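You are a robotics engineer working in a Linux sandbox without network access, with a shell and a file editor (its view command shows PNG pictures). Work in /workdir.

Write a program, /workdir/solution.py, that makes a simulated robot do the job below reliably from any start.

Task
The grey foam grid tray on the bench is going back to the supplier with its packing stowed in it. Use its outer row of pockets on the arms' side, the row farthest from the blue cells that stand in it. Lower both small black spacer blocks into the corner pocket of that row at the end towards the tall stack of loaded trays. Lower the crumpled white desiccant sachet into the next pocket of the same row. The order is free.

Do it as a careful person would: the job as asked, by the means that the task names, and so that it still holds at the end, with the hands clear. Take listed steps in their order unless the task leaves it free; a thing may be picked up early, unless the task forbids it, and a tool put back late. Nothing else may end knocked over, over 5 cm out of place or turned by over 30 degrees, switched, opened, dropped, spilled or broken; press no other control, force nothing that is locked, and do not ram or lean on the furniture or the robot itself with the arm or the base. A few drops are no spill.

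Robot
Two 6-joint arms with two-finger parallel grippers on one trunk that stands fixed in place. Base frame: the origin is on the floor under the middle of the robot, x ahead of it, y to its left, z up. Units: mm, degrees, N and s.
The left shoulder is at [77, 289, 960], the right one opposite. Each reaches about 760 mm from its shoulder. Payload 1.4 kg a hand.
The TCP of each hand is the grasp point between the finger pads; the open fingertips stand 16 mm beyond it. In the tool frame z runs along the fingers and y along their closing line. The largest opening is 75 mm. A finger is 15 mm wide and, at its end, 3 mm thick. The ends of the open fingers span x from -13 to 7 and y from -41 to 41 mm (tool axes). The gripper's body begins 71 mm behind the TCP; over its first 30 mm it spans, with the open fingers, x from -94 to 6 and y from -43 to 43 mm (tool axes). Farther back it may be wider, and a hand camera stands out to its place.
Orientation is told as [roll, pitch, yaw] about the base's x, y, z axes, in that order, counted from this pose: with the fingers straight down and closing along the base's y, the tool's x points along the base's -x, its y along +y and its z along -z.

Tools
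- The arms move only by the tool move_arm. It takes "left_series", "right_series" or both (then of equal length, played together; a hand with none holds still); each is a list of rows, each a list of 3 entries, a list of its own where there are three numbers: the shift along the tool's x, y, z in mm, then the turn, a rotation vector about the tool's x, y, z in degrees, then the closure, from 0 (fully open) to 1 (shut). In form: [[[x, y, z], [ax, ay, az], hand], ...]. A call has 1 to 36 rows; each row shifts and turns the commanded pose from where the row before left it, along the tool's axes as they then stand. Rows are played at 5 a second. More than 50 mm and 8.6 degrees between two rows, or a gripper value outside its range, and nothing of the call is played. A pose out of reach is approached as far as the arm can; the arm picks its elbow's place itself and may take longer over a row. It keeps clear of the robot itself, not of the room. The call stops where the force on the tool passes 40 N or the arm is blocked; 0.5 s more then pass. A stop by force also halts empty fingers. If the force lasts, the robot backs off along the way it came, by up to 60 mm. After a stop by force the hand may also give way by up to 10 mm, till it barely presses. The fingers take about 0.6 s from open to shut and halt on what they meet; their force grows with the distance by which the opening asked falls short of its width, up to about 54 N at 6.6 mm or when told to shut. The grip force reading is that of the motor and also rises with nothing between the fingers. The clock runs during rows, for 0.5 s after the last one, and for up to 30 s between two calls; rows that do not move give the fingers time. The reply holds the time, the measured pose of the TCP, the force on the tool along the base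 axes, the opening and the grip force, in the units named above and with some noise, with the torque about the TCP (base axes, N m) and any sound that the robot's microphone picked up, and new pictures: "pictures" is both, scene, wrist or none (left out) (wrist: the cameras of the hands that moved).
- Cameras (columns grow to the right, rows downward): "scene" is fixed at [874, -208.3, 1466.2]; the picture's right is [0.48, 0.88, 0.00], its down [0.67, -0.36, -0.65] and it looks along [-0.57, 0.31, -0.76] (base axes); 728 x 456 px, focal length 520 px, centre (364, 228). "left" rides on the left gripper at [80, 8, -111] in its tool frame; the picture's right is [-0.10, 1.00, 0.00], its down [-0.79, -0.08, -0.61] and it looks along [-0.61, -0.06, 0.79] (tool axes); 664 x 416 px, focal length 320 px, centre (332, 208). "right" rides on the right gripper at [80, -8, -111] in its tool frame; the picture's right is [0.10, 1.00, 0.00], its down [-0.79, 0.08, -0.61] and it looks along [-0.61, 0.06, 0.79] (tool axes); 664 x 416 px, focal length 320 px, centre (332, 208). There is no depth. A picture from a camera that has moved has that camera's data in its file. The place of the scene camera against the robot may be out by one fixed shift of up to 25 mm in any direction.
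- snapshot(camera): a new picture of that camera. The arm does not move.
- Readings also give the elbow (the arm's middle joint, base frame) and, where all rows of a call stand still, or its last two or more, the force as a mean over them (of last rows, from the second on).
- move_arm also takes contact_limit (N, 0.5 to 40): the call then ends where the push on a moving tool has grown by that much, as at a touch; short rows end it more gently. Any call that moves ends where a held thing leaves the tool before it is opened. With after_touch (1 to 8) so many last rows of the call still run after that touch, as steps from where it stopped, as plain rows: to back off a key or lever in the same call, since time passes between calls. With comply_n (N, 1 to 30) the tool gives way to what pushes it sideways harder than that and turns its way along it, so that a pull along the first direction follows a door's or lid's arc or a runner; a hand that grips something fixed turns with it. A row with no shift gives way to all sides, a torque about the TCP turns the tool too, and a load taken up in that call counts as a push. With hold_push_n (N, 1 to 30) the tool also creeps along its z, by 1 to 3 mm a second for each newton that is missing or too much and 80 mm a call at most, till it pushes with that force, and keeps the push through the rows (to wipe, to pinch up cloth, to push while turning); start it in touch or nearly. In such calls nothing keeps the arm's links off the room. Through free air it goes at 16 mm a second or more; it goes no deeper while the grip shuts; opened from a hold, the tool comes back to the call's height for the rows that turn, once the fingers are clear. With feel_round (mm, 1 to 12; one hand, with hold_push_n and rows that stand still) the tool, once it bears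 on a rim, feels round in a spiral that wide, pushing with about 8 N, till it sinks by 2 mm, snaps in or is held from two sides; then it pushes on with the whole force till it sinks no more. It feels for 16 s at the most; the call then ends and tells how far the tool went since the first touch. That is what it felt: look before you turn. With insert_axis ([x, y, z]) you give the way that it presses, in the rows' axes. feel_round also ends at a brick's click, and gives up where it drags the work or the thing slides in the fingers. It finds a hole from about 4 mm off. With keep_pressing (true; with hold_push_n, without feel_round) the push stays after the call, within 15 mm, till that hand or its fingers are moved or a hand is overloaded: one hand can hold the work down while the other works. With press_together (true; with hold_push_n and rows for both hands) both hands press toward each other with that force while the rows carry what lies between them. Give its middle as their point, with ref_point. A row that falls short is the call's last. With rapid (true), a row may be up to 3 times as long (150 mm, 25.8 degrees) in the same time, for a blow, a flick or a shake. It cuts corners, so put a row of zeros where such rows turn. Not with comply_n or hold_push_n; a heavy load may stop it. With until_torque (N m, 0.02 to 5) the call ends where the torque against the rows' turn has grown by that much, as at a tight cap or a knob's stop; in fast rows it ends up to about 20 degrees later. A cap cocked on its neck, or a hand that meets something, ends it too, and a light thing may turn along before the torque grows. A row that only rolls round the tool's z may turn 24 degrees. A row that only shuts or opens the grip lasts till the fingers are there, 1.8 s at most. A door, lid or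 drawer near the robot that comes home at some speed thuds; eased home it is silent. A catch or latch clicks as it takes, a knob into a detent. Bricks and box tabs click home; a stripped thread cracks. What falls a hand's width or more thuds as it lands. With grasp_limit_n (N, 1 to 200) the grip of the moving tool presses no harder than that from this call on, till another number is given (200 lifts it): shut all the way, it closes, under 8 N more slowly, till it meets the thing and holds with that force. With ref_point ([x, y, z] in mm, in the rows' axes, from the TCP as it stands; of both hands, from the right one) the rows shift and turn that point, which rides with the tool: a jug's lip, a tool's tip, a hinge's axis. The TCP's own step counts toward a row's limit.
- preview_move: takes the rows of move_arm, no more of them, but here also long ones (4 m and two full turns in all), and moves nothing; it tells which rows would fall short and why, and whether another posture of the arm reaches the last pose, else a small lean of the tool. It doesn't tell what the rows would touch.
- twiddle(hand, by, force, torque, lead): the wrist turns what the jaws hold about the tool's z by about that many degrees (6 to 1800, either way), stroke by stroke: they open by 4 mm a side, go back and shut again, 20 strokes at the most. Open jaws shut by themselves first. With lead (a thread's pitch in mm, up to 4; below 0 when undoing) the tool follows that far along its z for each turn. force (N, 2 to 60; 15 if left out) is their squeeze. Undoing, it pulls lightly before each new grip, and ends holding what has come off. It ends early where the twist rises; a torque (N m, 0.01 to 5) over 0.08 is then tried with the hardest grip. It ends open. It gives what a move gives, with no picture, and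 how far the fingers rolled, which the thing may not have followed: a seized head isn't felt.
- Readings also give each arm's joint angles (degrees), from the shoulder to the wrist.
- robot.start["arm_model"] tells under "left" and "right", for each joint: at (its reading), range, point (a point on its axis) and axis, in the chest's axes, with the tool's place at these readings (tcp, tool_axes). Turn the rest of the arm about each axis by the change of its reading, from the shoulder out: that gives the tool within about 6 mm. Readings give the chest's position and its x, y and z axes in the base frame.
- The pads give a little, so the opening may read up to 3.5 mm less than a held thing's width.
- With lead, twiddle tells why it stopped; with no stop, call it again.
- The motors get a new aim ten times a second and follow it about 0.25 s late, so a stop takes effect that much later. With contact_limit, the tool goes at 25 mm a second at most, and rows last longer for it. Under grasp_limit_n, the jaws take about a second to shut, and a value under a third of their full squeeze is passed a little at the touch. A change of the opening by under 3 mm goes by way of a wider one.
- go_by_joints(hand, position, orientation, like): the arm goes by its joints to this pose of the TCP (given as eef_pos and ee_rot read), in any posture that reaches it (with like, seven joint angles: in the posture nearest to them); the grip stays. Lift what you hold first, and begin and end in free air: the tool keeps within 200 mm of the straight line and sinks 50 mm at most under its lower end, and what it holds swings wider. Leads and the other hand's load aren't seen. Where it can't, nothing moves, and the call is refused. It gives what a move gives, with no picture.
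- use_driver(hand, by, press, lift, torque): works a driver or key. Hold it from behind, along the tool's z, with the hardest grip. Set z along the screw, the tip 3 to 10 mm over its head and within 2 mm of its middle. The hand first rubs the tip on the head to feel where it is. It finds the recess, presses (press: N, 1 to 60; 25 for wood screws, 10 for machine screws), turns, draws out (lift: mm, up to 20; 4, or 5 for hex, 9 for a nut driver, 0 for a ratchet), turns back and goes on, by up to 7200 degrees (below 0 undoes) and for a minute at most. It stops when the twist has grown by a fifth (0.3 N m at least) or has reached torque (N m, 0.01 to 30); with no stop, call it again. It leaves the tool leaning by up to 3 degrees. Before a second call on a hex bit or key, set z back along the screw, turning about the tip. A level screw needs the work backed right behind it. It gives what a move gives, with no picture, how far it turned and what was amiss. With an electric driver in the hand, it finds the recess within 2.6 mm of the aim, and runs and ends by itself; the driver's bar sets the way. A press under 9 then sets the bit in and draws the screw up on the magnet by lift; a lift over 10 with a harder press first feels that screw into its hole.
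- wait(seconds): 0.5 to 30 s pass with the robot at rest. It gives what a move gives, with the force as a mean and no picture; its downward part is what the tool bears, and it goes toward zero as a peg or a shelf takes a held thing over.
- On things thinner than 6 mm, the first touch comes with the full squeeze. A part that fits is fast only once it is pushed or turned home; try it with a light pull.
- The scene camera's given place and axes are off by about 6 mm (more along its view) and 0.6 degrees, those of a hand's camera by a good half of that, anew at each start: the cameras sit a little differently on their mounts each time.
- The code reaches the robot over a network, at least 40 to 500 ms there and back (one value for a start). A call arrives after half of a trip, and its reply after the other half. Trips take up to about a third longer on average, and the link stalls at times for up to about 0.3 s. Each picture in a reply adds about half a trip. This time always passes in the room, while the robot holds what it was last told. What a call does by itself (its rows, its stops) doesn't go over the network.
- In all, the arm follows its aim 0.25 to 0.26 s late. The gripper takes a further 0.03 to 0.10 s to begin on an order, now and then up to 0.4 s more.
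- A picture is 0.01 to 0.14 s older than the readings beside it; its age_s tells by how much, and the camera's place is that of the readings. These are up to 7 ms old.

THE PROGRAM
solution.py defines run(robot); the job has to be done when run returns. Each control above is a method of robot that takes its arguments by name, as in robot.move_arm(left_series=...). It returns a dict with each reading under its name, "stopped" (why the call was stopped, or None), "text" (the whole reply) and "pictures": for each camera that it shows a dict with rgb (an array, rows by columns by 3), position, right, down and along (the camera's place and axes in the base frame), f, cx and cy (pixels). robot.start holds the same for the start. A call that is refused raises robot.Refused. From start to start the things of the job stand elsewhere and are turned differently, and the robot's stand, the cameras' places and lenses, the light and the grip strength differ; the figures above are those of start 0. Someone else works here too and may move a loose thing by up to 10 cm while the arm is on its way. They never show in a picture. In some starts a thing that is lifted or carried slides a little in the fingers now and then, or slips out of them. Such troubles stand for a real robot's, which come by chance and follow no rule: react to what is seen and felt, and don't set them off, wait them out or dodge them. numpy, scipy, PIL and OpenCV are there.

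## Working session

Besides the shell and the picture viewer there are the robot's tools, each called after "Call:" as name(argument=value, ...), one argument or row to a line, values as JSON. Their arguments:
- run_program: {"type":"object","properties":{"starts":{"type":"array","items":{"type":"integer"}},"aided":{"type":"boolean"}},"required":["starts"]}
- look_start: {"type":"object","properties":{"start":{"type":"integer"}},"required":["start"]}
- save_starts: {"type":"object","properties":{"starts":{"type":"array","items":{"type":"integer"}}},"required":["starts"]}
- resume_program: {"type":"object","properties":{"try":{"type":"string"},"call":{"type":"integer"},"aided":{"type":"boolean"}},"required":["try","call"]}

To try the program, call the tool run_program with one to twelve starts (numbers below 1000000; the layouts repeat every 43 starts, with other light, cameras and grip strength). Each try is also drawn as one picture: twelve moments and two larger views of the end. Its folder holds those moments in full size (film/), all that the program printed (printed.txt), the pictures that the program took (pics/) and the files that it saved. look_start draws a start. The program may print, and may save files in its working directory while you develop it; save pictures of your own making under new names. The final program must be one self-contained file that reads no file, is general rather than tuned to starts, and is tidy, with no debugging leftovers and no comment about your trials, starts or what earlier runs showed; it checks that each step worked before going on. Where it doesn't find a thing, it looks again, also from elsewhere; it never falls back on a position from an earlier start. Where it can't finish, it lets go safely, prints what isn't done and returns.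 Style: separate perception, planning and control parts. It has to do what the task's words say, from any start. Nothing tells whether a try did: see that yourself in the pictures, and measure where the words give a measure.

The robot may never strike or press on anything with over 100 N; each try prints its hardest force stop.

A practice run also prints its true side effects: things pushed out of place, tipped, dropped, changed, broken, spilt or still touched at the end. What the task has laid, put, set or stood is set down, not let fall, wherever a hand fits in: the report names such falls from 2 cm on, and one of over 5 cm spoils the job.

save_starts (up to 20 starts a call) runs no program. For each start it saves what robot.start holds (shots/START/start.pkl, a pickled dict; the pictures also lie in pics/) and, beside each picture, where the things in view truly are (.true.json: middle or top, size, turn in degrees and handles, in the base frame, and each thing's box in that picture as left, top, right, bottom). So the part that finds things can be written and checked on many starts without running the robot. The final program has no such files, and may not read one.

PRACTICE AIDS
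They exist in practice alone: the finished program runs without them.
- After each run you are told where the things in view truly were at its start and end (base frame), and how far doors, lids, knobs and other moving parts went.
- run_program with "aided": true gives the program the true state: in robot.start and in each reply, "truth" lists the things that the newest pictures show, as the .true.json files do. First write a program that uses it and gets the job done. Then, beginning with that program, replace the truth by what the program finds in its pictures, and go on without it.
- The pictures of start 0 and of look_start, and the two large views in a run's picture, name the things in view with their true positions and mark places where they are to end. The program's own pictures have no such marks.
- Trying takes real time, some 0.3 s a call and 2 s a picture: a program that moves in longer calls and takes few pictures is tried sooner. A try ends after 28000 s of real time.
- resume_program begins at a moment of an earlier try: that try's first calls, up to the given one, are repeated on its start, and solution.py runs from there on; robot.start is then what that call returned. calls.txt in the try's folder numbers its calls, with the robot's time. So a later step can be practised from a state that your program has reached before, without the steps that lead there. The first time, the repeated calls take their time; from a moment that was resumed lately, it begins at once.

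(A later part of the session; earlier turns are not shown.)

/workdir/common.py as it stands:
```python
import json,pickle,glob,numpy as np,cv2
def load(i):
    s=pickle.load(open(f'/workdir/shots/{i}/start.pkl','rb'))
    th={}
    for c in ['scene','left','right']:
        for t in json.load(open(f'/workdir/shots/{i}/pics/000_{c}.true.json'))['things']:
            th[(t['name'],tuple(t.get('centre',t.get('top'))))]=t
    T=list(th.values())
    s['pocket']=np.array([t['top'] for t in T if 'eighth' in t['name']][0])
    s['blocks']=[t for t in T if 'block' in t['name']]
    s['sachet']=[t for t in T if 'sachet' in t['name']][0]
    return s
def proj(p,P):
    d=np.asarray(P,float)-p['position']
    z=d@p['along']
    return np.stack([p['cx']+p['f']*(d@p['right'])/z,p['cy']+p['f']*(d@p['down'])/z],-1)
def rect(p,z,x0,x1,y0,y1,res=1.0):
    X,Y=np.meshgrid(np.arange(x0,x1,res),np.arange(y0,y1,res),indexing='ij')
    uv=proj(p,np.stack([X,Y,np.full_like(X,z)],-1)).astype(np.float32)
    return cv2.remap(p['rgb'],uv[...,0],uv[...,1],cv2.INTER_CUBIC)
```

```bash
cd /workdir && cat parts/d_things.py
```

```text
def box_edge_table():
    """Middle, direction and the two adjoining face normals of a unit box's edges."""
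    axes = np.eye(3)
    table = [(a * axes[j] + b * axes[k], axes[i], a * axes[j], b * axes[k])
             for i, j, k in ((0, 1, 2), (1, 2, 0), (2, 0, 1)) for a in (-1, 1) for b in (-1, 1)]
    return [np.array(column) for column in zip(*table)]


BOX_EDGES = box_edge_table()
EDGE_ROUNDING = 1.0         # by how much a block's rounded edges draw its outline in
BLOCK_FACES = ((BLOCK_HALF, 0.0), (BLOCK_HALF[[0, 2, 1]], 0.08), (BLOCK_HALF[[2, 1, 0]], 0.12))
RESTING_SPREAD = (8.0, 8.0, 2.0, 1.0, 1.0, 10.0)        # how far a block may be from where it is thought
CLOSE_SPREAD = (6.0, 6.0, 2.5, 1.0, 1.0, 4.0)
HELD_SPREAD = (6.0, 1.0, 5.0, 2.0, 8.0, 2.0)


def box_outline(pose, half, eye, pieces):
    """The edges of a box that show from `eye`, cut into pieces.

    Returns their middles, half runs, directions to the brighter side, and whether they
    are creases between the top and a side rather than part of the silhouette.
    """
    middle, run, first, second = BOX_EDGES
    half = half - EDGE_ROUNDING
    back = np.swapaxes(pose.R, -1, -2)
    local_eye = turn(back, eye - pose.p)[..., None, :]
    sight = unit(local_eye - middle * half)
    facing = np.stack([(sight * first).sum(-1), (sight * second).sum(-1)])
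    crease = (facing > 0.12).all(0) & (middle[:, 2] > 0)
    shown = crease | ((facing[0] > 0) != (facing[1] > 0))
    order = np.argsort(~shown, axis=-1, kind="stable")[..., :8]
    shown, crease = (np.take_along_axis(flags, order, -1) for flags in (shown, crease))
    middle, run = middle[order] * half, run[order] * half * shown[..., None]
    bright = unit(np.cross(run, local_eye - middle))
    bright *= np.sign((bright * np.where(crease[..., None], UP, middle)).sum(-1, keepdims=True))
    places = (2 * np.arange(pieces) + 1.0) / pieces - 1
    points = np.concatenate([middle + place * run for place in places], -2)
    runs, bright = (np.concatenate([vectors] * pieces, -2) @ back for vectors in (run / pieces, bright))
    return pose.apply(points), runs, bright, np.concatenate([crease] * pieces, -1)


def hidden_by_tray(points, eye):
    """Whether the tray stands between points and the eye."""
    rise = np.maximum(eye[2] - points[..., 2:], 1e-6)
    run = (eye - points) * np.clip(-points[..., 2:] / rise, 0, 1)
    middle, _ = pocket_offset(points)
    through_mouth = (np.abs((points + run)[..., :2] - middle) < MOUTH_HALF - 1.5).all(-1)
    across_top = over_tray(points + run + 2.0) | over_tray(points + run / 2 + 2.0)
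    return (points[..., 2] < 0) & np.where(over_tray(points), ~through_mouth, across_top)


def hidden_by_things(points, eye, things):
    """Whether any of the things stands between points and the eye."""
    hidden = np.zeros(points.shape[:-1], bool)
    for thing in things:
        start, end = ((p - thing.pose.p) @ thing.pose.R for p in (eye, points))
        run = np.where(np.abs(end - start) < 1e-6, 1e-6, end - start)
        low, high = (-thing.half - 2 - start) / run, (thing.half + 2 - start) / run
        entry, leave = np.minimum(low, high).max(-1), np.maximum(low, high).min(-1)
        hidden |= (entry < leave) & (entry < 1.6) & (leave > 0)
    return hidden


def in_sight(view, points, others):
    eye = view.pose.p
    return view.sees(view.project(points)) & ~hidden_by_tray(points, eye) & ~hidden_by_things(points, eye, others)


def block_fit(view, pose, half, others, margin, pieces=3):
    """How well block poses explain sharp edges round an even, dark, colourless top; 1 at best."""
    points, runs, bright, _ = box_outline(pose, half, view.pose.p, pieces)
    darker, lighter = (view.sample(view.shade, view.project(points + s * margin * bright)) for s in (-1, 1))
    contrast = np.clip((lighter - darker) / 0.25, -1, 1)
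    evidence = np.maximum(contrast, -0.6 * contrast)
    length = np.linalg.norm(np.cross(runs, unit(points - view.pose.p)), axis=-1)
    weight = in_sight(view, points + margin * bright, others) * length / length.sum(-1, keepdims=True)
    top = pose.apply(np.array([(x, y, 1) for x in (-0.6, 0, 0.6) for y in (-0.5, 0.5)]) * half)
    shown, pixels = in_sight(view, top, others), view.project(top)
    shade, tint = view.sample(view.shade, pixels), view.sample(view.tint, pixels)

    def mean(values):
        return (values * shown).sum(-1) / np.maximum(shown.sum(-1), 1)

    uneven = np.clip((mean(np.abs(shade - mean(shade)[..., None])) - 0.07) / 0.2, 0, 1)
    pale = np.clip((mean(shade - view.white + 0.35)) / 0.4, 0, 1)
    coloured = np.clip((np.abs(mean(tint)) - 0.06) / 0.15, 0, 1)
    return (weight * evidence).sum(-1) / np.maximum(weight.sum(-1), 0.7) - uneven - pale - coloured


def refine_block(view, block, others, spread=RESTING_SPREAD, reaches=(7, 5, 3, 2)):
    """Draw a block onto its edges in the picture, within a spread along its own axes."""
    frame = np.kron(np.eye(2), block.pose.R)
    covariance = frame @ np.diag(np.square(spread)) @ frame.T
    change = np.zeros(6)
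    for reach in reaches:
        pose = block.pose.nudged(change)
        points, runs, bright, crease = box_outline(pose, block.half, view.pose.p, 5)
        edges = Edges(points, 0.8 * runs, bright, crease)[in_sight(view, points, others)]
        change = align(view, edges.moved(block.pose @ pose.inverse()), block.pose.p, covariance, [reach], change).change
    pose = block.pose.nudged(change)
    pixel = np.linalg.norm(pose.p - view.pose.p) / view.focal
    return block.at(pose, float(block_fit(view, pose, block.half, others, 1.0 + 1.3 * pixel, 6)))


def resting_places(xs, ys, half):
    """Poses in which a block with these half sizes can rest on the bench or the tray."""
    x, y, yaw = (grid.ravel() for grid in np.meshgrid(xs, ys, np.arange(-90.0, 90.0, 15.0)))
    flat = Pose(np.stack([x, y, 0 * x + half[2]], 1), attitude(yaw))
    reach = np.abs(flat.R[:, :2]) @ half
    offset = np.abs(pocket_offset(flat.p)[1])
    in_pocket = (offset + reach < POCKET_HALF + 6).all(1)
    beside = (flat.p[:, :2] + reach < TRAY_CORNER + 6).any(1)
    on_top = over_tray(flat.p) & ~(offset + reach / 2 < POCKET_HALF).all(1)
    levels = ((beside, -TRAY_HEIGHT), (in_pocket, -POCKET_DEPTH), (on_top, 0.0))
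    return Pose(np.vstack([flat.p[chosen] + level * UP for chosen, level in levels]),
                np.vstack([flat.R[chosen] for chosen, _ in levels]))


def find_blocks(view, low, high, others=(), count=2):
    """The best block-like things whose middles lie between two corners, best first."""
    xs, ys = (np.arange(a, b + 1.0, 7.0) for a, b in zip(low, high))
    candidates = []
    for half, handicap in BLOCK_FACES:
        poses = resting_places(xs, ys, half)
        tops = poses.p + half[2] * UP
        pixels = view.project(tops)
        dark = (view.sample(view.shade, pixels) < view.white - 0.2) & (np.abs(view.sample(view.tint, pixels)) < 0.12)
        poses = poses[dark & in_sight(view, tops, others)]
        scores = block_fit(view, poses, half, others, 5.0, 2)
        for _ in range(4 + 3 * count):
            if not len(scores) or scores.max() < 0.3:
                break
            best = poses[scores.argmax()]
            block = refine_block(view, Thing(BLOCK, best, half), others)
            block.quality -= handicap
            candidates.append(block)
            scores[np.linalg.norm(poses.p - best.p, axis=1) < 13] = -1
    found = []
    for block in sorted(candidates, key=lambda block: -block.quality):
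        apart = all(np.linalg.norm(block.pose.p - other.pose.p) > 26 for other in (*others, *found))
        if apart and not hidden_by_things(block.pose.p, view.pose.p, found):
            found.append(block)
    return found[:count]


def sachet_fit(view, pose, others):
    """How well sachet poses explain a bluish, printed patch in grey surroundings; about 1 at best."""
    size = SACHET_HALF + [3.0, -1.0, 4.0]
    sight = unit(turn(np.swapaxes(pose.R, -1, -2), view.pose.p - pose.p) / size)
    first = unit(np.cross(sight, [0.6, 0.7, 0.4]))
    angles = np.linspace(0, 2 * np.pi, 20, endpoint=False)[:, None]
    ring = (np.cos(angles) * first[..., None, :] + np.sin(angles) * np.cross(sight, first)[..., None, :]) * size
    inside = pose.apply(np.concatenate([ring * part for part in (0.25, 0.55, 0.85)], -2))
    outside = pose.apply(ring + 11.0 * unit(ring))
    means = []
    for points in (outside, inside):
        pixels = view.project(points)
        shown = in_sight(view, points, others) & (view.sample(view.cells, pixels) < 0.01)
        tint = view.sample(view.tint, pixels) * shown
        means.append(np.clip(tint, -0.01, 0.08).sum(-1) / np.maximum(shown.sum(-1), 0.45 * shown.shape[-1]))
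    printed = np.clip((tint.max(-1) - 0.05) / 0.06, 0, 1)
    return printed * (means[1] - means[0]) / 0.06


def sachet_places(low, high):
    """Poses in which the sachet can stand in its slot or a pocket, or lie on the tray or the bench."""
    height, thickness = SACHET_HALF[2], SACHET_HALF[1]
    places = [(*SLOT_CENTRE, height - SLOT_DEPTH, 0, 0, 0)]
    for x in np.arange(low[0], high[0], 8.0):
        for y in PITCH[1] * np.arange(3):
            if abs(pocket_offset(np.array([x, y]))[1][0]) < POCKET_HALF[0] - 45 and x > -POCKET_HALF[0]:
                places += [(x, y + shift, height - POCKET_DEPTH, 0, 0, lean)
                           for shift in (-12, -6, 0, 6, 12) for lean in (-20, 0, 20)]
        for y in np.arange(low[1], high[1], 8.0):
            level = 0.0 if over_tray(np.array([x, y])) else -TRAY_HEIGHT
            places += [(x, y, level + thickness, yaw, 0, 90) for yaw in (0, 90)]
    places = np.array(places)
    return Pose(places[:, :3], attitude(*places[:, 3:].T))


def find_sachet(view, low, high, others):
    """The most sachet-like thing whose middle lies between two corners, in a list."""
    poses = sachet_places(low, high)
    within = ((poses.p[:, :2] >= low) & (poses.p[:, :2] <= high)).all(1)
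    poses = poses[within & (view.sample(view.tint, view.project(poses.p + 12 * UP)) > 0.015)]
    if not len(poses.p):
        return []
    lying = np.abs(poses.R[:, 2, 1]) > 0.7
    scores = sachet_fit(view, poses, others) - 0.1 * lying
    return [Thing(SACHET, poses[scores.argmax()], SACHET_HALF, float(scores.max()))]


def find_things(view, kind, low, high, others, count):
    if kind is SACHET:
        return find_sachet(view, low, high, others)
    return find_blocks(view, low, high, others, count)


def refind(view, thing, others, close=False):
    """A known thing as a new view shows it; a `close` view may also shift it in height."""
    if thing.kind is BLOCK:
        best = refine_block(view, thing, others, CLOSE_SPREAD if close else RESTING_SPREAD, (11, 7, 5, 3, 2))
        if best.quality > 0.8 or close:
            return best
    else:
        best = thing.at(thing.pose, float(sachet_fit(view, thing.pose, others)) + 0.1)
    found = find_things(view, thing.kind, thing.pose.p[:2] - 30, thing.pose.p[:2] + 30, others, 1)
    return max([best, *found], key=lambda candidate: candidate.quality)


def refind_in_hand(view, load, mount):
    """A held thing in the tool frame, as the hand's camera shows it."""
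    if load.kind is not BLOCK:
        return load
    tool = view.pose @ mount.inverse()
    seen = refine_block(view, load.at(tool @ load.pose), (), HELD_SPREAD, (15, 11, 7, 5, 3, 2))
    return load.at(tool.inverse() @ seen.pose, seen.quality) if seen.quality > 0.5 else load
```

```bash
cd /workdir && cat parts/f_planning.py
```

```text
# ======================================================================
# Planning
# ======================================================================

RELEASE_GAP = 7.0       # by how much the fingers open beyond a thing's width


def minimise(cost, low, high, guess=None, hopeless=np.inf):
    """Evolve a population inside bounds; `cost` takes one row for each variable."""
    low, high = np.array(low, float), np.array(high, float)
    random = np.random.default_rng(0)
    samples = random.uniform(low, high, (700, len(low)))
    if guess is not None:
        samples[:350] = np.clip(guess + random.normal(0, 0.04, (350, len(low))) * (high - low), low, high)
    costs = cost(*samples.T)
    for generation in range(32):
        order = np.argsort(costs)[:28]
        samples, costs = samples[order], costs[order]
        if generation > 6 and costs[0] > hopeless * (1 + 60 * 0.75 ** generation):
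            break
        parent, plus, minus = samples[random.integers(0, [[14], [28], [28]], (3, 160))]
        noise = random.normal(0, 0.07 * 0.9 ** generation, parent.shape) * (high - low)
        children = np.clip((parent + samples[:14].mean(0)) / 2 + 0.8 * (plus - minus) + noise, low, high)
        samples, costs = np.vstack([samples, children]), np.concatenate([costs, cost(*children.T)])
    return samples[costs.argmin()], float(costs.min())


def shortfall(value, wanted):
    return np.maximum(wanted - value, 0.0) ** 2


def box_distance(x, y, z, half):
    x, y, z = np.abs(x) - half[0], np.abs(y) - half[1], np.abs(z) - half[2]
    outside = np.sqrt(np.maximum(x, 0) ** 2 + np.maximum(y, 0) ** 2 + np.maximum(z, 0) ** 2)
    return outside + np.minimum(np.maximum(np.maximum(x, y), z), 0)


def tray_distance(x, y, z):
    """Signed distance from the foam."""
    half = np.float32([*TRAY_SIZE / 2, TRAY_HEIGHT / 2])
    middle = np.float32(TRAY_CORNER) + half[:2]
    distance = box_distance(x - middle[0], y - middle[1], z + half[2], half)
    pitch = np.float32(PITCH)
    pocket = [v - np.maximum(np.round(v / step), 0) * step for v, step in zip((x, y), pitch)]
    slot = [v - centre for v, centre in zip((x, y), np.float32(SLOT_CENTRE))]
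    for (u, v), size, depth in ((pocket, POCKET_HALF, POCKET_DEPTH), (slot, SLOT_HALF, SLOT_DEPTH)):
        wall = np.minimum(float(size[0]) - np.abs(u), float(size[1]) - np.abs(v))
        cavity = np.where(wall > 0, np.hypot(wall, np.maximum(z, 0)), wall)
        distance = np.maximum(distance, np.minimum(cavity, z + depth))
    return distance


def clearance(points, things, radii=0.0):
    """The least distance of each set of spheres from the tray, the bench and the things."""
    points = np.ascontiguousarray(np.moveaxis(points, -1, 0), np.float32)
    distance = np.minimum(tray_distance(*points), points[2] + TRAY_HEIGHT)
    for thing in things:
        local = np.tensordot(np.float32(thing.pose.R.T), points, 1)
        origin = np.float32(thing.pose.p @ thing.pose.R)
        distance = np.minimum(distance, box_distance(*map(np.subtract, local, origin), np.float32(thing.half)))
    return (distance - radii).min(-1)


def hand_spheres(side):
    """Spheres that outline a shut hand: middle, radius, and the way each moves as it opens."""
    rows = []
    for s in (-1, 1):
        for z, thick, back in FINGER_PROFILE[[0, 2, 3, 4, 5, 6, 8]]:
            rows += [(x, s * thick, z, 0, s) for x in np.linspace(back - 2, FINGER_FRONT, 2 + (back < -40))]
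            rows += [(x, 0, z, 0, s) for x in (back, FINGER_FRONT) if z >= 0]
        rows += [(x, s * 40, -80, 11, 0) for x in (-87, -44, -1)]
    rows += [(x, 0, -80, 11, 0) for x in (-87, -1)]
    rows += [(-43, 0, z, 33, 0) for z in (-115, -166)]
    rows += [(x, SIDE_SIGN[side] * x / 10, -112, radius, 0) for x, radius in ((80, 20), (50, 10), (22, 10))]
    table = np.array(rows, float)
    return table[:, :3], np.float32(table[:, 3]), np.outer(table[:, 4], [0, 0.5, 0])


def body_points(thing):
    """Points all over a thing, in its own frame."""
    return (np.array(list(np.ndindex(3, 3, 3))) - 1) * thing.half * thing.kind.taper


def room_cost(room, wanted):
    """Cost of the tightest of several clearances (rows), each with the room wanted there."""
    wanted = np.reshape(wanted, (-1, 1))
    return (shortfall(room, wanted) + shortfall(room, 2 * wanted) / 30).max(0)


@dataclass
class Target:
    """The stretch of its pocket in which a thing's middle may end; better from `best_from` on."""

    low: float
    high: float
    best_from: float = -np.inf


@dataclass
class Pick:
    opening: float
    hover: Pose
    grasp: Pose
    lifted: Pose
    held: Pose          # the thing in the tool frame


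@dataclass
class Place:
    above: Pose
    release: Pose
    rest: Pose          # of the thing


@dataclass
class Transfer:
    """One arm's way of taking a thing to its pocket."""

    side: str
    thing: Thing
    target: Target
    pick: Pick
    variables: np.ndarray
    cost: float


class Planner:
    """Finds tool poses, in the tray frame, that one arm can reach with room round the hand."""

    CARRY_HEIGHT = 28.0     # of a carried thing's underside over the rim
    PICK_LOW, PICK_HIGH = (-35, -25, 3, -15, -10), (35, 25, 14, 20, 40)
    PLACE_LOW, PLACE_HIGH = (-6, -18, -20, -14, -10), (6, 18, 20, 14, 25)

    def __init__(self, side, locator):
        self.side, self.locator = side, locator
        self.kinematics = Kinematics(side)
        self.spheres = hand_spheres(side)

    def joints(self, tool):
        return self.kinematics.joints(self.locator.tray_pose() @ tool)

    def reach_cost(self, *tools):
        slack = np.min([self.joints(tool)[1] for tool in tools], 0)
        return 2.0 * shortfall(slack, 7.0) + shortfall(slack, 25.0) / 300

    def hand_room(self, tool, opening, things, shifts=np.zeros((1, 1, 3))):
        """Clearance of the hand at a batch of poses, one row for each shift of them."""
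        middles, radii, spread = self.spheres
        points = tool.apply(middles + np.multiply.outer(opening, spread))
        return clearance(points + shifts[:, :, None], things, radii)

    def pick(self, thing, along, over, tilt, twist, lean, gap, slant, lift_slant):
        """The poses of a grasp; the thing turns into line with the fingers as they shut."""
        aligned = thing.pose @ Pose(np.zeros(3), attitude(twist, 0.0, lean))
        in_thing = Pose(np.stack([along, 0 * along, over], -1), attitude(0.0, tilt) @ FINGERS_DOWN)
        grasp = aligned @ in_thing
        back, up = (turn(aligned.R, attitude(0.0, angle)[..., 2]) for angle in (tilt - slant, lift_slant))
        retreat = np.clip((45.0 - grasp.p[..., 2]) / np.maximum(back[..., 2], 0.1), 95.0, 200.0)
        underside = aligned.p[..., 2] - np.abs(aligned.R[..., 2, :]) @ (thing.half * thing.kind.taper)
        rise = (self.CARRY_HEIGHT - underside) / np.maximum(up[..., 2], 0.1)
        width = 2 * thing.half[1] / np.cos(np.radians(twist)) + 20 * np.abs(np.tan(np.radians(twist)))
        return Pick(np.minimum(width + 2 * gap, FULL_OPENING), grasp.shifted(back * retreat[..., None]), grasp,
                    grasp.shifted(up * rise[..., None]), in_thing.inverse())

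    def pick_cost(self, thing, others, pick, along, over, tilt, twist, lean, slant, lift_slant):
        approach = np.multiply.outer([0.0, 0.2, 0.5, 1.0], pick.hover.p - pick.grasp.p)
        lift = np.multiply.outer([0.15, 0.4, 0.7], pick.lifted.p - pick.grasp.p)
        body = (pick.grasp @ pick.held).apply(body_points(thing))
        cost = self.reach_cost(pick.hover, pick.grasp, pick.lifted)
        cost += room_cost(self.hand_room(pick.grasp, pick.opening, [thing, *others], approach), [5, 6, 8, 18])
        cost += room_cost(self.hand_room(pick.grasp, 2 * thing.half[1], others, lift[1:2]), 8)
        cost += room_cost(clearance(body + lift[:, :, None], others), [1, 4, 6])
        tip = np.stack([along + 15 * np.sin(np.radians(tilt)), over - 15 * np.cos(np.radians(tilt))])
        if thing.kind is BLOCK:         # enough of the pads on its sides
            depth = thing.half[2] - tip[1] - thing.half[1] * np.abs(np.sin(np.radians(lean)))
            cost += shortfall(depth, 12.0) + shortfall(depth, 16.0) / 15
            cost += shortfall(thing.half[0] - np.abs(tip[0]), 13.0) + (along / 15) ** 2
        else:                           # the pads near its thickest part
            cost += (np.hypot(*(tip + [along, over]) / 2) / 14) ** 4
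        return cost + (twist ** 2 + lean ** 2) / 70 + (slant ** 2 + lift_slant ** 2) / 600

    def place(self, thing, held, x, y, yaw, pitch, lean, slant):
        """The poses of setting a held thing on the floor of its pocket."""
        axes = attitude(yaw, pitch, lean)
        height = np.abs(axes[..., 2, :]) @ (thing.half * thing.kind.taper) - POCKET_DEPTH
        rest = Pose(np.stack([x, y, height], -1) + [*thing.kind.pocket, 0.0], axes)
        release = rest @ held.inverse()
        up = attitude(0.0, slant)[..., 2]
        return Place(release.shifted(up * (self.CARRY_HEIGHT + POCKET_DEPTH) / up[..., 2:]), release, rest)

    def place_cost(self, thing, held, target, others, x, y, yaw, pitch, lean, slant):
        place = self.place(thing, held, x, y, yaw, pitch, lean, slant)
        descent = np.multiply.outer([0.0, 0.3, 0.65, 1.0], place.above.p - place.release.p)
        body = place.rest.apply(body_points(thing))
        body[..., 2] = np.maximum(body[..., 2], 2 * thing.kind.play - POCKET_DEPTH)
        hand = self.hand_room(place.release, 2 * thing.half[1] + RELEASE_GAP, others, descent[[0, 1, 3]])
        cost = self.reach_cost(place.above, place.release) + room_cost(hand, [4, 5, 15])
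        cost += room_cost(clearance(body + descent[:3, :, None], others), thing.kind.play)
        return cost + shortfall(x, target.best_from) / 12 + (yaw ** 2 + pitch ** 2 + lean ** 2) / 70 + slant ** 2 / 300

    def transfer(self, thing, target, others, guess=None, hopeless=np.inf):
        """The best grasp, chosen together with the way of setting down that it allows."""
        def cost(along, over, tilt, twist, lean, gap, slant, lift_slant, *placing):
            pick = self.pick(thing, along, over, tilt, twist, lean, gap, slant, lift_slant)
            return (self.pick_cost(thing, others, pick, along, over, tilt, twist, lean, slant, lift_slant)
                    + self.place_cost(thing, pick.held, target, others, *placing))

        best, total = minimise(cost, (*thing.kind.grip_low, *self.PICK_LOW, target.low, *self.PLACE_LOW),
                               (*thing.kind.grip_high, *self.PICK_HIGH, target.high, *self.PLACE_HIGH),
                               guess, hopeless)
        return Transfer(self.side, thing, target, self.pick(thing, *best[:8]), best, total)

    def setting_down(self, transfer, held, others):
        """The best way of setting down for the hold as it turned out."""
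        thing, target = transfer.thing, transfer.target
        best, _ = minimise(lambda *placing: self.place_cost(thing, held, target, others, *placing),
                           (target.low, *self.PLACE_LOW), (target.high, *self.PLACE_HIGH), transfer.variables[8:])
        return self.place(thing, held, *best)

    def viewpoint(self, point, distance, things, mount):
        """Cost and tool pose for looking down at a point, just past the fingertips."""
        ranges, yaw, tilt = (grid.ravel() for grid in np.meshgrid(
            distance * np.linspace(0.7, 1.3, 7), np.arange(-60.0, 61.0, 10.0), np.arange(-5.0, 46.0, 5.0)))
        axes = attitude(yaw, tilt) @ FINGERS_DOWN
        in_tool = mount.apply(ranges[:, None] * unit(np.array([0.0, -0.25, 1.0])))
        tools = Pose(point - turn(axes, in_tool), axes)
        costs = self.reach_cost(tools) + room_cost(self.hand_room(tools, FULL_OPENING, things), 40) / 4
        costs += shortfall(tools.p[:, 2], 60.0) / 10 + (8 * (ranges / distance - 1)) ** 2
        costs += (yaw / 15) ** 2 + ((tilt - 5) / 10) ** 2
        return float(costs.min()), tools[costs.argmin()]

    def arch(self, start, goal, opening, things, load=None):
        """By how many degrees the shoulder should rise in mid-way for a clear path between poses."""
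        first, last = self.joints(start)[0], self.joints(goal)[0]
        part = np.linspace(0, 1, 25)
        heights, costs = (0, 2, 4, 7, 10, 14, 20, 28), []
        for height in heights:
            tools = self.locator.tray_pose().inverse() @ self.kinematics.chain(arched(first, last, height, part))[0]
            room = self.hand_room(tools, opening, things)[0]
            if load is not None:
                room = np.minimum(room, clearance((tools @ load.pose).apply(body_points(load)), things))
            wanted = np.minimum(32.0, np.minimum(room[0] + 60 * part, room[-1] + 60 * (1 - part)))
            costs.append(shortfall(room, wanted).max() + height)
        return heights[int(np.argmin(costs))]


def arched(first, last, height, part):
    """Joint angles part of the way between two postures, with the shoulder raised in between."""
    angles = first + (last - first) * part[:, None]
    angles[:, 1] -= height * np.sin(np.pi * part)
    return angles


def free_stretch(block):
    """The stretch of the corner pocket that a block in it leaves for the other's middle, or None."""
    extent = np.abs(block.pose.R[0]) @ block.half + BLOCK_HALF[0]
    end = POCKET_HALF[0] - BLOCK_HALF[0]
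    x = block.pose.p[0]
    low, high = (-end, x - extent) if x > 0 else (x + extent, end)
    return Target(low, high) if high - low > 4 else None


def tasks(things):
    """The things that can be moved next, each with its target; the sachet comes first."""
    sachets = [thing for thing in things if thing.kind is SACHET and not thing.stowed()]
    blocks = [thing for thing in things if thing.kind is BLOCK and not thing.stowed()]
    stowed = [thing for thing in things if thing.kind is BLOCK and thing.stowed()]
    far_end = Target(24.0, 48.0, best_from=38.0)
    if blocks and stowed:
        stretch = free_stretch(stowed[0])
        block_tasks = [(blocks[0], stretch) if stretch else (stowed[0], far_end)]
    else:
        block_tasks = [(block, far_end) for block in blocks]
    return [[(sachet, Target(-28.0, 28.0)) for sachet in sachets], block_tasks]


def next_transfer(planners, things, worst):
    """The easiest next transfer by either arm, or None if none costs less than `worst`."""
    for group in tasks(things):
        options = []
        for thing, target in group:
            others = [other for other in things if other is not thing]
            for half_turns in range(2):
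                turned = thing.at(thing.pose @ Pose(R=attitude(180.0 * half_turns)))
                for planner in planners.values():
                    hopeless = min([worst] + [option.cost for option in options])
                    options.append(planner.transfer(turned, target, others, hopeless=hopeless))
        best = min(options, key=lambda option: option.cost, default=None)
        if best is not None and best.cost < worst:
            return best
    return None
```

```bash
cd /workdir && cat parts/g_control.py parts/h_job.py
```

```text
# ======================================================================
# Control
# ======================================================================

class Setback(Exception):
    """A step did not work out; the job looks again and plans anew."""


class Arm:
    """One arm with its gripper and camera.  Goals are true tool poses in the tray frame."""

    FRICTION = np.array([0.15, 0.7, 0.3, 0.25, 0.25, 0.2])      # the least by which a joint trails
    LOWEST = np.maximum(Kinematics.LOW + 0.5, [-180, -180, 13, -180, -180, -180])
    MOST_LAG = 36.0

    def __init__(self, robot, side):
        self.robot, self.side = robot, side
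        self.kinematics = Kinematics(side)
        self.locator = None
        self.reply = robot.start
        self.command = self.reading
        self.heading = np.zeros(6)          # the way each joint last moved
        self.closure = 0.0
        view = View(robot.start["pictures"][side])
        self.stated_mount = self.reading.inverse() @ view.stated
        self.mount = calibrate_mount(view, self.stated_mount)

    @property
    def reading(self):
        return tool_reading(self.reply, self.side)

    @property
    def pose(self):
        return self.locator.locate(self.side, self.reading)

    @property
    def opening(self):
        return float(self.reply[self.side + "_opening"])

    def angles(self, reading):
        return self.kinematics.joints(reading)[0]

    def play(self, poses, **options):
        """Send commanded poses as rows; a call that ends early is a setback."""
        for first in range(0, len(poses), 36):
            rows, last = [], self.command
            for pose in poses[first:first + 36]:
                step, last = last.inverse() @ pose, pose
                rows.append([step.p.tolist(), rotation_vector(step.R).tolist(), self.closure])
            try:
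                self.reply = self.robot.move_arm(**{self.side + "_series": rows}, **options)
            except self.robot.Refused as refusal:
                raise Setback(f"a move was refused: {refusal}") from refusal
            self.command = last
            trouble = self.reply["stopped"] or next((key for key in self.reply if "out of reach" in key), None)
            if trouble:
                self.command = self.reading
                raise Setback(trouble)

    def move_joints(self, first, last, stride, arch=0.0):
        """Command a way between joint angles in rows of at most `stride`, gently at both ends."""
        first, last = (np.clip(angles, self.LOWEST, Kinematics.HIGH - 0.5) for angles in (first, last))
        fine = self.kinematics.chain(arched(first, last, arch, np.linspace(0, 1, 101)))[0]
        steps = fine[:-1].change_to(fine[1:])
        effort = np.maximum(np.linalg.norm(steps[:, :3], axis=1) / stride, np.linalg.norm(steps[:, 3:], axis=1) / 4.5)
        covered = np.concatenate([[0.0], np.cumsum(effort + 1e-9)])
        paces = np.cumsum([0.0, 0.5] + [1.0] * int(covered[-1]) + [0.5])
        part = np.interp(paces * covered[-1] / paces[-1], covered, np.linspace(0, 1, 101))
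        path = self.kinematics.chain(arched(first, last, arch, part))[0]
        self.play([path[k] for k in range(len(part))])

    def travel(self, reading, arch=0.0, stride=35.0):
        """A long move through free air, to a pose as it will be read."""
        first, last = self.angles(self.command), self.angles(reading)
        self.heading = np.sign(last - arched(first, last, arch, np.array([0.9]))[0])
        self.move_joints(first, last + self.FRICTION * self.heading, stride, arch)

    def step(self, goal, stride):
        """A short move that allows for the joints' lag, which flips where a joint reverses."""
        if np.linalg.norm(self.command.p - self.reading.p) > self.MOST_LAG:
            self.play([self.command.nudged(self.command.change_to(self.reading) * k / 4) for k in (1, 2, 3)])
            raise Setback("the hand is held up")
        wanted = self.angles(self.locator.aim(self.side, goal)) - self.angles(self.reading)
        heading = np.where(np.abs(wanted) > self.FRICTION, np.sign(wanted), self.heading)
        first = self.angles(self.command) + self.FRICTION * (heading - self.heading)
        self.heading = heading
        self.move_joints(first, first + wanted, stride)

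    def slide(self, goal, corrections=1, careful=False):
        """Go straight to a pose in stages, then correct what is left.

        The joints are soft, so a `careful` slide feels an obstacle as a stage that falls
        short, while the force is still small.
        """
        stage, stride = (19.0, 6.0) if careful else (35.0, 12.0)
        start = self.pose
        change = start.change_to(goal)
        stages = int(np.ceil(np.linalg.norm(change[:3]) / stage))
        for k in range(stages):
            waypoint = start.nudged(change * (k + 1) / stages)
            self.step(waypoint, stride)
            if careful and (waypoint.p - self.pose.p) @ unit(change[:3]) > (11.0 if k else 16.0):
                raise Setback("the hand has met something")
        for _ in range(corrections):
            if np.abs(self.pose.change_to(goal)).max() > 1.2:
                self.step(goal, stride)

    def open_to(self, opening):
        self.closure = float(np.clip(1.0 - opening / FULL_OPENING, 0.0, 1.0))
        self.play([self.command] * 3)

    def shut(self, force):
        self.closure = 1.0
        self.play([self.command] * 6, grasp_limit_n=force)

    def holds(self, thing):
        least, most = np.multiply(thing.kind.widths, 2 * thing.half[1])
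        return self.closure == 1.0 and least < self.opening < most

    def picture(self):
        """A new view with the hand masked, and the reading that goes with it."""
        view = View(self.robot.snapshot(camera=self.side)["pictures"][self.side])
        blind_to_hand(view, self.mount, self.opening)
        return view, view.stated @ self.stated_mount.inverse()

    def look(self, covering=(), load=None):
        """A new view, placed against the tray; that also tells where the hand truly is."""
        view, reading = self.picture()
        view.pose = self.locator.locate(self.side, reading) @ self.mount
        hand = view.blind.copy()
        for thing in covering:
            view.paint(view.blind, thing.corners(), grow=3)
        if load is not None:
            view.paint(view.blind, load.corners(), pose=self.mount, grow=10)
        self.locator.fix(self.side, reading, view, self.mount)
        view.blind = hand
        return view


# ======================================================================
# The job
# ======================================================================

class Job:
    """Looks, plans and moves until everything is seen in its pocket."""

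    ATTEMPTS = 12
    WORST_PLAN = 150.0
    SURE, LIKELY = 0.8, 0.6
    REGION = (np.array([-190.0, -380.0]), np.array([330.0, 270.0]))
    SURVEY = (((-10, -190, -98), 470), ((110, -70, 0), 400), ((0, 60, -27), 400), ((150, -190, -98), 380),
              ((-80, -170, -98), 300), ((170, 60, -27), 380), ((0, 200, -27), 380), ((-10, -290, -98), 380))

    def __init__(self, robot):
        self.robot = robot
        self.arms = {side: Arm(robot, side) for side in SIDE_SIGN}
        self.planners = {}
        self.things = []
        self.busy = None            # the arm that is not parked
        self.way_out = None         # a free pose to which that arm can slide back

    # ---- arms

    @staticmethod
    def parking(side):
        return Pose([280.0, 350.0 * SIDE_SIGN[side], 1030.0], attitude(0.0, 10.0) @ FINGERS_DOWN)

    def travel(self, arm, goal, load=None):
        if self.busy not in (None, arm):
            self.park()
        self.busy = arm
        arch = self.planners[arm.side].arch(arm.pose, goal, arm.opening, self.things, load)
        arm.travel(arm.locator.aim(arm.side, goal), arch, 35.0 if load is None else 20.0)

    def park(self):
        arm = self.busy
        if arm is not None:
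            self.travel(arm, arm.locator.locate(arm.side, self.parking(arm.side)))
            self.busy = None

    def withdraw(self):
        """Take the hand back into free air."""
        goal, self.way_out = self.way_out, None
        if goal is not None:
            self.busy.slide(goal)

    # ---- looking

    def find_the_tray(self):
        """Find the tray with all cameras, from more places while it stays in doubt."""
        scene_turns = [(0, 0, z) for z in (-4, -2, 0, 2, 4)]
        spins = (-4.5, -1.5, 1.5, 4.5)
        hand_turns = [(x, y, z) for x in spins for y in (-3, 0, 3) for z in spins]
        sightings = []

        def sight(arm, view, reading):
            if lock_on_grid(view, hand_turns):
                sightings.append((arm, view, reading))

        for side, arm in self.arms.items():
            view = View(self.robot.start["pictures"][side])
            blind_to_hand(view, arm.mount, FULL_OPENING)
            sight(arm, view, arm.reading)
        for side, arm in self.arms.items():
            arm.travel(self.parking(side))
        scene = View(self.robot.snapshot(camera="scene")["pictures"]["scene"])
        blind_to_arms(scene, arm.reply, Pose())
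        along = scene.stated.R[:, 2]
        focus = scene.stated.p + along * (RIM_ABOVE_FLOOR - scene.stated.p[2]) / along[2]
        fixed = [(scene, focus)] * lock_on_grid(scene, scene_turns)
        arm = self.busy = self.arms["right"]
        for x, y in ((300, -60), (300, 60), (380, -120), (260, 0)):
            arm.travel(Pose([x, y, 1010.0], attitude(0.0, 10.0) @ FINGERS_DOWN))
            sight(arm, *arm.picture())
            voters = [(view, reading.p) for _, view, reading in sightings] + fixed
            tray = find_tray([view for view, _ in voters], [anchor for _, anchor in voters])
            if tray is not None:
                break
        else:
            raise Setback("the tray's corner was not found")
        locator = Locator(tray, {side: tool_reading(self.robot.start, side) for side in SIDE_SIGN})
        for arm, view, reading in sightings:
            locator.fix(arm.side, reading, view, arm.mount, view.pose)
        for side, arm in self.arms.items():
            arm.locator, self.planners[side] = locator, Planner(side, locator)

    def others(self, thing):
        return [other for other in self.things if other is not thing]

    def missing(self, kind):
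        return kind.count - sum(thing.kind is kind for thing in self.things)

    def look_at(self, point, distance):
        """A view of a point by the hand that has the easier way to it."""
        options = [(*self.planners[side].viewpoint(point, distance, self.things, arm.mount), arm)
                   for side, arm in self.arms.items()]
        _, goal, arm = min(options, key=lambda option: option[0] + 4.0 * (option[2] is not self.busy))
        arm.closure = 0.0
        self.travel(arm, goal)
        return arm.look(self.things)

    def confirm(self, thing, view):
        """Update a thing from a close view of it; forget it if it is not there."""
        found = refind(view, thing, self.others(thing))
        if found.quality < self.LIKELY:
            self.things.remove(thing)
            return False
        thing.pose, thing.half, thing.quality = found.pose, found.half, found.quality
        return True

    def inspect(self, thing):
        return self.confirm(thing, self.look_at(thing.pose.p, 300.0 if thing.kind is SACHET else 250.0))

    def search(self, view):
        """Take up the missing things that a view shows; doubtful ones get a close look first."""
        for kind in (SACHET, BLOCK):
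            if self.missing(kind):
                for thing in find_things(view, kind, *self.REGION, self.things, self.missing(kind)):
                    if thing.quality > self.LIKELY:
                        self.things.append(thing)
        for thing in list(self.things):
            if 0 < thing.quality < self.SURE and not thing.looked_at:
                thing.looked_at = True
                self.inspect(thing)

    def survey(self):
        """Look from one place after another until all things are known."""
        for point, distance in self.SURVEY:
            if not (self.missing(SACHET) or self.missing(BLOCK)):
                return
            self.search(self.look_at(np.array(point, float), distance))

    # ---- handling

    def approach(self, transfer):
        """Bring the open fingers round a thing, checking on the way that it is where the plan has it."""
        arm, planner = self.arms[transfer.side], self.planners[transfer.side]
        thing = min(self.things, key=lambda known: np.linalg.norm(known.pose.p - transfer.thing.pose.p))
        thing.pose, others = transfer.thing.pose, self.others(thing)
        arm.closure = 0.0
        self.travel(arm, transfer.pick.hover)
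        if not self.confirm(thing, arm.look(self.things)) or not thing.near(transfer.thing, 20.0):
            raise Setback(f"the {thing.kind.name} is not where it was")
        transfer = planner.transfer(thing, transfer.target, others, transfer.variables)
        pick = transfer.pick
        arm.closure = 1.0 - pick.opening / FULL_OPENING
        arm.slide(pick.hover)
        self.way_out = pick.hover
        back = unit(pick.hover.p - pick.grasp.p)
        arm.slide(pick.grasp.shifted(45.0 * back), careful=True)
        seen = refind(arm.look(self.things), thing, others, close=True)
        if seen.quality < self.LIKELY - 0.1 or not seen.near(thing, 14.0):
            self.things.remove(thing)
            raise Setback(f"the {thing.kind.name} is not ahead of the fingers")
        shift = seen.pose.p - thing.pose.p
        pick.grasp, pick.lifted = pick.grasp.shifted(shift), pick.lifted.shifted(shift)
        arm.slide(pick.grasp.shifted(30.0 * back), careful=True)
        arm.slide(pick.grasp, corrections=2, careful=True)
        if np.linalg.norm(arm.pose.p - pick.grasp.p) > 6:
            raise Setback(f"the fingers did not get round the {thing.kind.name}")
        return transfer

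    def grasp(self, transfer):
        arm, thing = self.arms[transfer.side], transfer.thing
        arm.shut(thing.kind.force)
        self.things.remove(thing)
        if not arm.holds(thing):
            arm.open_to(transfer.pick.opening)
            raise Setback(f"the grip on the {thing.kind.name} was not sound")
        self.way_out = transfer.pick.lifted

    def deliver(self, transfer):
        """Lift the held thing, carry it over its pocket and lower it to the floor; returns its pose."""
        arm, planner, thing = self.arms[transfer.side], self.planners[transfer.side], transfer.thing
        load = thing.at(transfer.pick.held)
        self.withdraw()
        place = planner.setting_down(transfer, load.pose, self.things)
        self.travel(arm, place.above.shifted(6.0 * UP), load)
        for _ in range(3):
            if not arm.holds(thing):
                raise Setback(f"the {thing.kind.name} is no longer held")
            load = refind_in_hand(arm.look(self.things, load), load, arm.mount)
            place = planner.setting_down(transfer, load.pose, self.things)
            arm.slide(place.above, corrections=0)
            self.way_out = place.above
            try:
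                arm.slide(place.release, careful=True)
            except Setback as setback:
                print("Setting down was interrupted:", setback)
            if arm.holds(thing) and arm.pose.p[2] - place.release.p[2] < 13:
                return arm.pose @ load.pose
            self.withdraw()
        raise Setback(f"the {thing.kind.name} does not go into its pocket")

    def put_back(self, transfer):
        """Set a thing that could not be stowed down where it was taken from."""
        arm, pick = self.arms[transfer.side], transfer.pick
        self.withdraw()
        self.travel(arm, pick.lifted, transfer.thing.at(pick.held))
        try:
            arm.slide(pick.grasp, careful=True)
        finally:
            arm.open_to(pick.opening)
            self.way_out = pick.hover

    def stow(self, transfer):
        transfer = self.approach(transfer)
        arm, thing = self.arms[transfer.side], transfer.thing
        self.grasp(transfer)
        try:
            rest = self.deliver(transfer)
        except Setback:
            if arm.holds(thing):
                self.put_back(transfer)
            raise
        arm.open_to(2 * thing.half[1] + RELEASE_GAP)
        yaw = np.degrees(np.arctan2(rest.R[1, 0], rest.R[0, 0]))
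        placed = thing.at(Pose([*rest.p[:2], thing.half[2] - POCKET_DEPTH], attitude(yaw)))
        self.things.append(placed)
        self.withdraw()
        self.inspect(placed)

    def work(self):
        self.find_the_tray()
        for _ in range(self.ATTEMPTS):
            try:
                self.survey()
                transfer = next_transfer(self.planners, self.things, self.WORST_PLAN)
                if transfer is None:
                    break
                self.stow(transfer)
            except Setback as setback:
                print("Setback:", setback)
                self.withdraw()
        self.park()

    def report(self):
        undone = [f"{kind.count - done} of {kind.count} {kind.name}" for kind in (SACHET, BLOCK)
                  for done in [sum(thing.kind is kind and thing.stowed() for thing in self.things)] if done < kind.count]
        print("Not stowed: " + ", ".join(undone) if undone else "All stowed.")


def run(robot):
    job = Job(robot)
    try:
        job.work()
    except Setback as setback:
        print("Giving up:", setback)
    job.report()
```

```bash
cd /workdir && cat dev.py lv.py t_blk.py; ls runs; ls runs/010_start0 | head -20
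```

```text
# ---------------- development hooks ----------------
import pickle as _pickle, time as _time, traceback as _tb
np.set_printoptions(suppress=True, linewidth=200, precision=1)
LOG = dict(moves=[], looks=[], fits=[])
def _wrap(cls, name, after):
    old = getattr(cls, name) if isinstance(cls, type) else globals()[name]
    def new(*a, **k):
        t = _time.process_time(); r = old(*a, **k); after(r, a, k, _time.process_time() - t); return r
    setattr(cls, name, new) if isinstance(cls, type) else globals().__setitem__(name, new)
def _yaw(p): return np.degrees(np.arctan2(p.R[1, 0], p.R[0, 0]))
def _th(t): return '%s %s yaw %.0f half %s q %.2f' % (t.kind.name[:6], t.pose.p, _yaw(t.pose), t.half[1:], t.quality)
_play = Arm.play
def play(s, poses, **o):
    before = (s.angles(s.command), s.angles(s.reading))
    try: _play(s, poses, **o)
    except Setback as e:
        print('      STOP', e, 'F', s.reply[s.side + '_ft_force'], 'op', s.opening, 'at', s.pose.p if s.locator else ''); raise
    finally:
        LOG['moves'].append(dict(side=s.side, before=before, path=[s.angles(p) for p in poses], read=s.angles(s.reading), F=s.reply[s.side + '_ft_force'], op=s.opening, t=s.reply['time'], o=o))
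        snd = [(k, v) for k, v in s.reply.items() if 'sound' in k or 'heard' in k]
        if snd: print('      SOUND', snd)
Arm.play = play
_wrap(Arm, 'slide', lambda r, a, k, t: print('   slide', a[0].side[0], 'to', a[1].p, 'miss', a[1].change_to(a[0].pose), 'lag', a[0].reading.p - a[0].command.p, 'F', np.array(a[0].reply[a[0].side + '_ft_force']), 'op', a[0].opening, 't', a[0].reply['time']))
_wrap(Arm, 'travel', lambda r, a, k, t: print('   travel', a[0].side[0], 'to', a[0].pose.p if a[0].locator else '', 'arch', a[2:3], 'miss', a[1].change_to(a[0].reading)[:3], 'op', a[0].opening, 't', a[0].reply['time']))
_wrap(Arm, 'step', lambda r, a, k, t: LOG['moves'][-1].update(miss=a[1].change_to(a[0].pose), goal=a[1].p))
_wrap(Arm, 'shut', lambda r, a, k, t: print('   shut', a[0].opening, a[0].reply[a[0].side + '_gripper_force']))
_wrap(Arm, 'open_to', lambda r, a, k, t: print('   open', a[1], a[0].opening))
_fix = Locator.fix
def fix(s, side, read, view, mount, guess=None):
    b = s.locate(side, read); ok = _fix(s, side, read, view, mount, guess)
    print('   fix', side[0], ok, b.change_to(s.locate(side, read))); return ok
Locator.fix = fix
_view = View.__init__
def vinit(s, picture, pose=None):
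    _view(s, picture, pose); s.picture = picture
View.__init__ = vinit
def _looked(v, a, k, t):
    v.index = len(LOG['looks'])
    LOG['looks'].append(dict(side=a[0].side, pic=v.picture, pose=(v.pose.p, v.pose.R), mount=(a[0].mount.p, a[0].mount.R), opening=a[0].opening, t=a[0].reply['time'], fits=[]))
    print('   look', v.index)
_wrap(Arm, 'look', _looked)
def _note(v, ts, tag):
    if hasattr(v, 'index'): LOG['looks'][v.index]['fits'] += [(tag, t.kind.name, t.pose.p, t.pose.R, t.half, t.quality) for t in ts]
def _refound(r, a, k, t): print('   refind', _th(r), 'moved', r.pose.p - a[1].pose.p); _note(a[0], [r], 'refind')
_wrap(None, 'refind', _refound)
def _inhand(r, a, k, t):
    print('   in hand', a[1].pose.change_to(r.pose), 'q %.2f' % r.quality); _note(a[0], [r.at(a[0].pose @ a[2].inverse() @ r.pose, r.quality)], 'hand')
_wrap(None, 'refind_in_hand', _inhand)
def _found(r, a, k, t):
    if a[3][0] - a[2][0] > 100: print('   found', [_th(x) for x in r], '%.1fs' % t); _note(a[0], r, 'found')
_wrap(None, 'find_things', _found)
_wrap(None, 'next_transfer', lambda r, a, k, t: print('PLAN', r and (r.side, _th(r.thing), round(r.cost, 1)), r.variables.round() if r else '', '%.1fs' % t))
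_wrap(None, 'find_tray', lambda r, a, k, t: print('TRAY', len(a[0]), r and r.p))
_wrap(Planner, 'setting_down', lambda r, a, k, t: print('   place', r.rest.p, rotation_vector(r.rest.R)))
_run = run
def run(robot):
    try: _run(robot)
    except Exception: _tb.print_exc(file=__import__('sys').stdout)
    print('cpu %.0f' % _time.process_time())
    _pickle.dump(LOG, open('log.pkl', 'wb'))
from lib import *
import pickle,sys
def getview(l):
    v=View(l['pic'],Pose(*l['pose'])); blind_to_hand(v,Pose(*l['mount']),l['opening']); return v
def draw(l,n):
    v=getview(l); im=np.clip(255*(v.rgb[...,::-1]/255)**0.75,0,255).astype(np.uint8).copy()
    for e,h in zip(TRAY_EDGES.middle,TRAY_EDGES.half):
        p=v.project(e)
        if v.sees(p[None])[0] and e[0]<330 and e[1]<300: cv2.circle(im,tuple(np.round(p-.5).astype(int)),1,(0,255,0),-1)
    for k,(tag,name,p,R,half,q) in enumerate(l['fits']):
        c=v.project(Pose(p,R).apply(box_corners(half)))
        if (c>-9e3).all():
            for a in range(8):
                for b in (1,2,4):
                    if a&b==0: cv2.line(im,tuple(np.round((c[a]-.5)*8).astype(int)),tuple(np.round((c[a|b]-.5)*8).astype(int)),(0,0,255) if q<.6 else (0,255,255),1,cv2.LINE_AA,3)
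        cv2.putText(im,'%s %.2f'%(tag,q),(500,395-18*k),0,.55,(0,255,255),1)
    cv2.putText(im,'%s %s'%(n,l['side']),(5,405),0,.7,(0,255,255),2)
    return im
if __name__=='__main__':
    ims=[]
    for a in sys.argv[1:]:
        if not a.isdigit(): L=pickle.load(open(f'runs/{a}/log.pkl','rb'))['looks']; name=a; continue
        ims.append(draw(L[int(a)],name[-7:]+':'+a))
    while len(ims)%3: ims.append(ims[0]*0)
    cv2.imwrite('v/a.png',np.vstack([np.hstack(ims[i:i+3]) for i in range(0,len(ims),3)]))
exec(open('lib.py').read()); exec(open('xarm.py').read())
from common import load
import os,time
if not os.path.exists('views.pkl'):
    D=[]
    for i in range(46):
        s=load(i); V=[];A=[];N=[]
        for cn in ('scene','left','right'):
            v=View(s['pictures'][cn])
            if cn=='scene':
                turns=[[0,0,z] for z in (-4,-2,0,2,4)]; blind_to_arms(v,s,Pose()); a=v.stated.p+v.stated.R[:,2]*(798-v.stated.p[2])/v.stated.R[2,2]
            else:
                t=tool_reading(s,cn); M,_=calibrate_mount(v,t.inverse()@v.stated); blind_to_hand(v,M,75); a=t.p
                turns=[[a,b,c] for a in (-4.5,-1.5,1.5,4.5) for b in (-3,0,3) for c in (-4.5,-1.5,1.5,4.5)]
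            if lock_on_grid(v,turns): V.append(v);A.append(a);N.append(cn)
        find_tray(V,A)
        for v,n in zip(V,N):
            if n!='left': D.append((i,n,s['pictures'][n],v.pose.p,v.pose.R,v.blind>0))
    O=pickle.load(open('err.pkl','rb'))
    for st in (0,2,20):
        L=[r for r in pickle.load(open(f'runs/006_start{st}/log.pkl','rb')) if 'right' in r['pictures']]
        s=load(st); tray=Pose(np.r_[s['pocket'][:2],798])
        v=View(L[0]['pictures']['right']); mount,sup=calibrate_mount(v,tool_reading(L[0],'right').inverse()@v.stated)
        for k,(p,R,e,C,sup) in enumerate(O[st]):
            v=View(L[k]['pictures']['right']); blind_to_hand(v,mount,75); P=tray.inverse()@Pose(p,R).nudged(e)@mount
            D.append((st,'w%d'%k,L[k]['pictures']['right'],P.p,P.R,v.blind>0))
    pickle.dump(D,open('views.pkl','wb'))
T=time.time();D=pickle.load(open('views.pkl','rb'));good={};bad=[];miss=[]
for i,n,pic,p,R,bl in D:
    s=load(i); v=View(pic,Pose(p,R)); v.blind=bl.astype(np.float32)
    tr=[(np.array(b['centre'])-np.r_[s['pocket'][:2],798],b['yaw']+90) for b in s['blocks']]
    F=find_blocks(v,(-260,-400),(320,200),[Thing(Pose([159,-66,29]),SACHET_HALF)],3)
    hit=set()
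    for f in F:
        k=np.argmin([np.linalg.norm(f.pose.p-c) for c,_ in tr]); e=f.pose.p-tr[k][0]; dy=(np.degrees(np.arctan2(f.pose.R[1,0],f.pose.R[0,0]))-tr[k][1]+90)%180-90
        if np.linalg.norm(e)<22 and abs(dy)<12 and f.half[2]==13.5: good.setdefault(n[0],[]).append([*e,dy,f.quality]); hit.add(k)
        else:
            bad.append(f.quality)
            if f.quality>.66: print(i,n,'FALSE',f.pose.p,f.half[2],round(f.quality,2),e,round(dy))
    for k,(c,y) in enumerate(tr):
        pts=Pose(c,attitude(y)).apply(box_corners(BLOCK_HALF)); vis=(v.sees(v.project(pts))&~hidden_by_tray(pts,p)).sum()
        if k not in hit and vis>=7: miss.append(f'{i}{n[:3]}')
np.set_printoptions(precision=2)
for n,g in good.items():
    g=np.array(g); print(n,len(g),g.mean(0),g.std(0),np.percentile(g[:,4],[0,5,10,25,50]))
print((time.time()-T)/len(D))
print(miss); print(np.percentile(bad,[50,75,90,95,100]))
002_start1
005_start0
006_start0
006_start2
006_start20
006_start6
007_start18
008_start18
009_start0
009_start6
010_start0
010_start1
010_start13
010_start6
calls.txt
film
film.png
log.pkl
pics
printed.txt
solution.py
```

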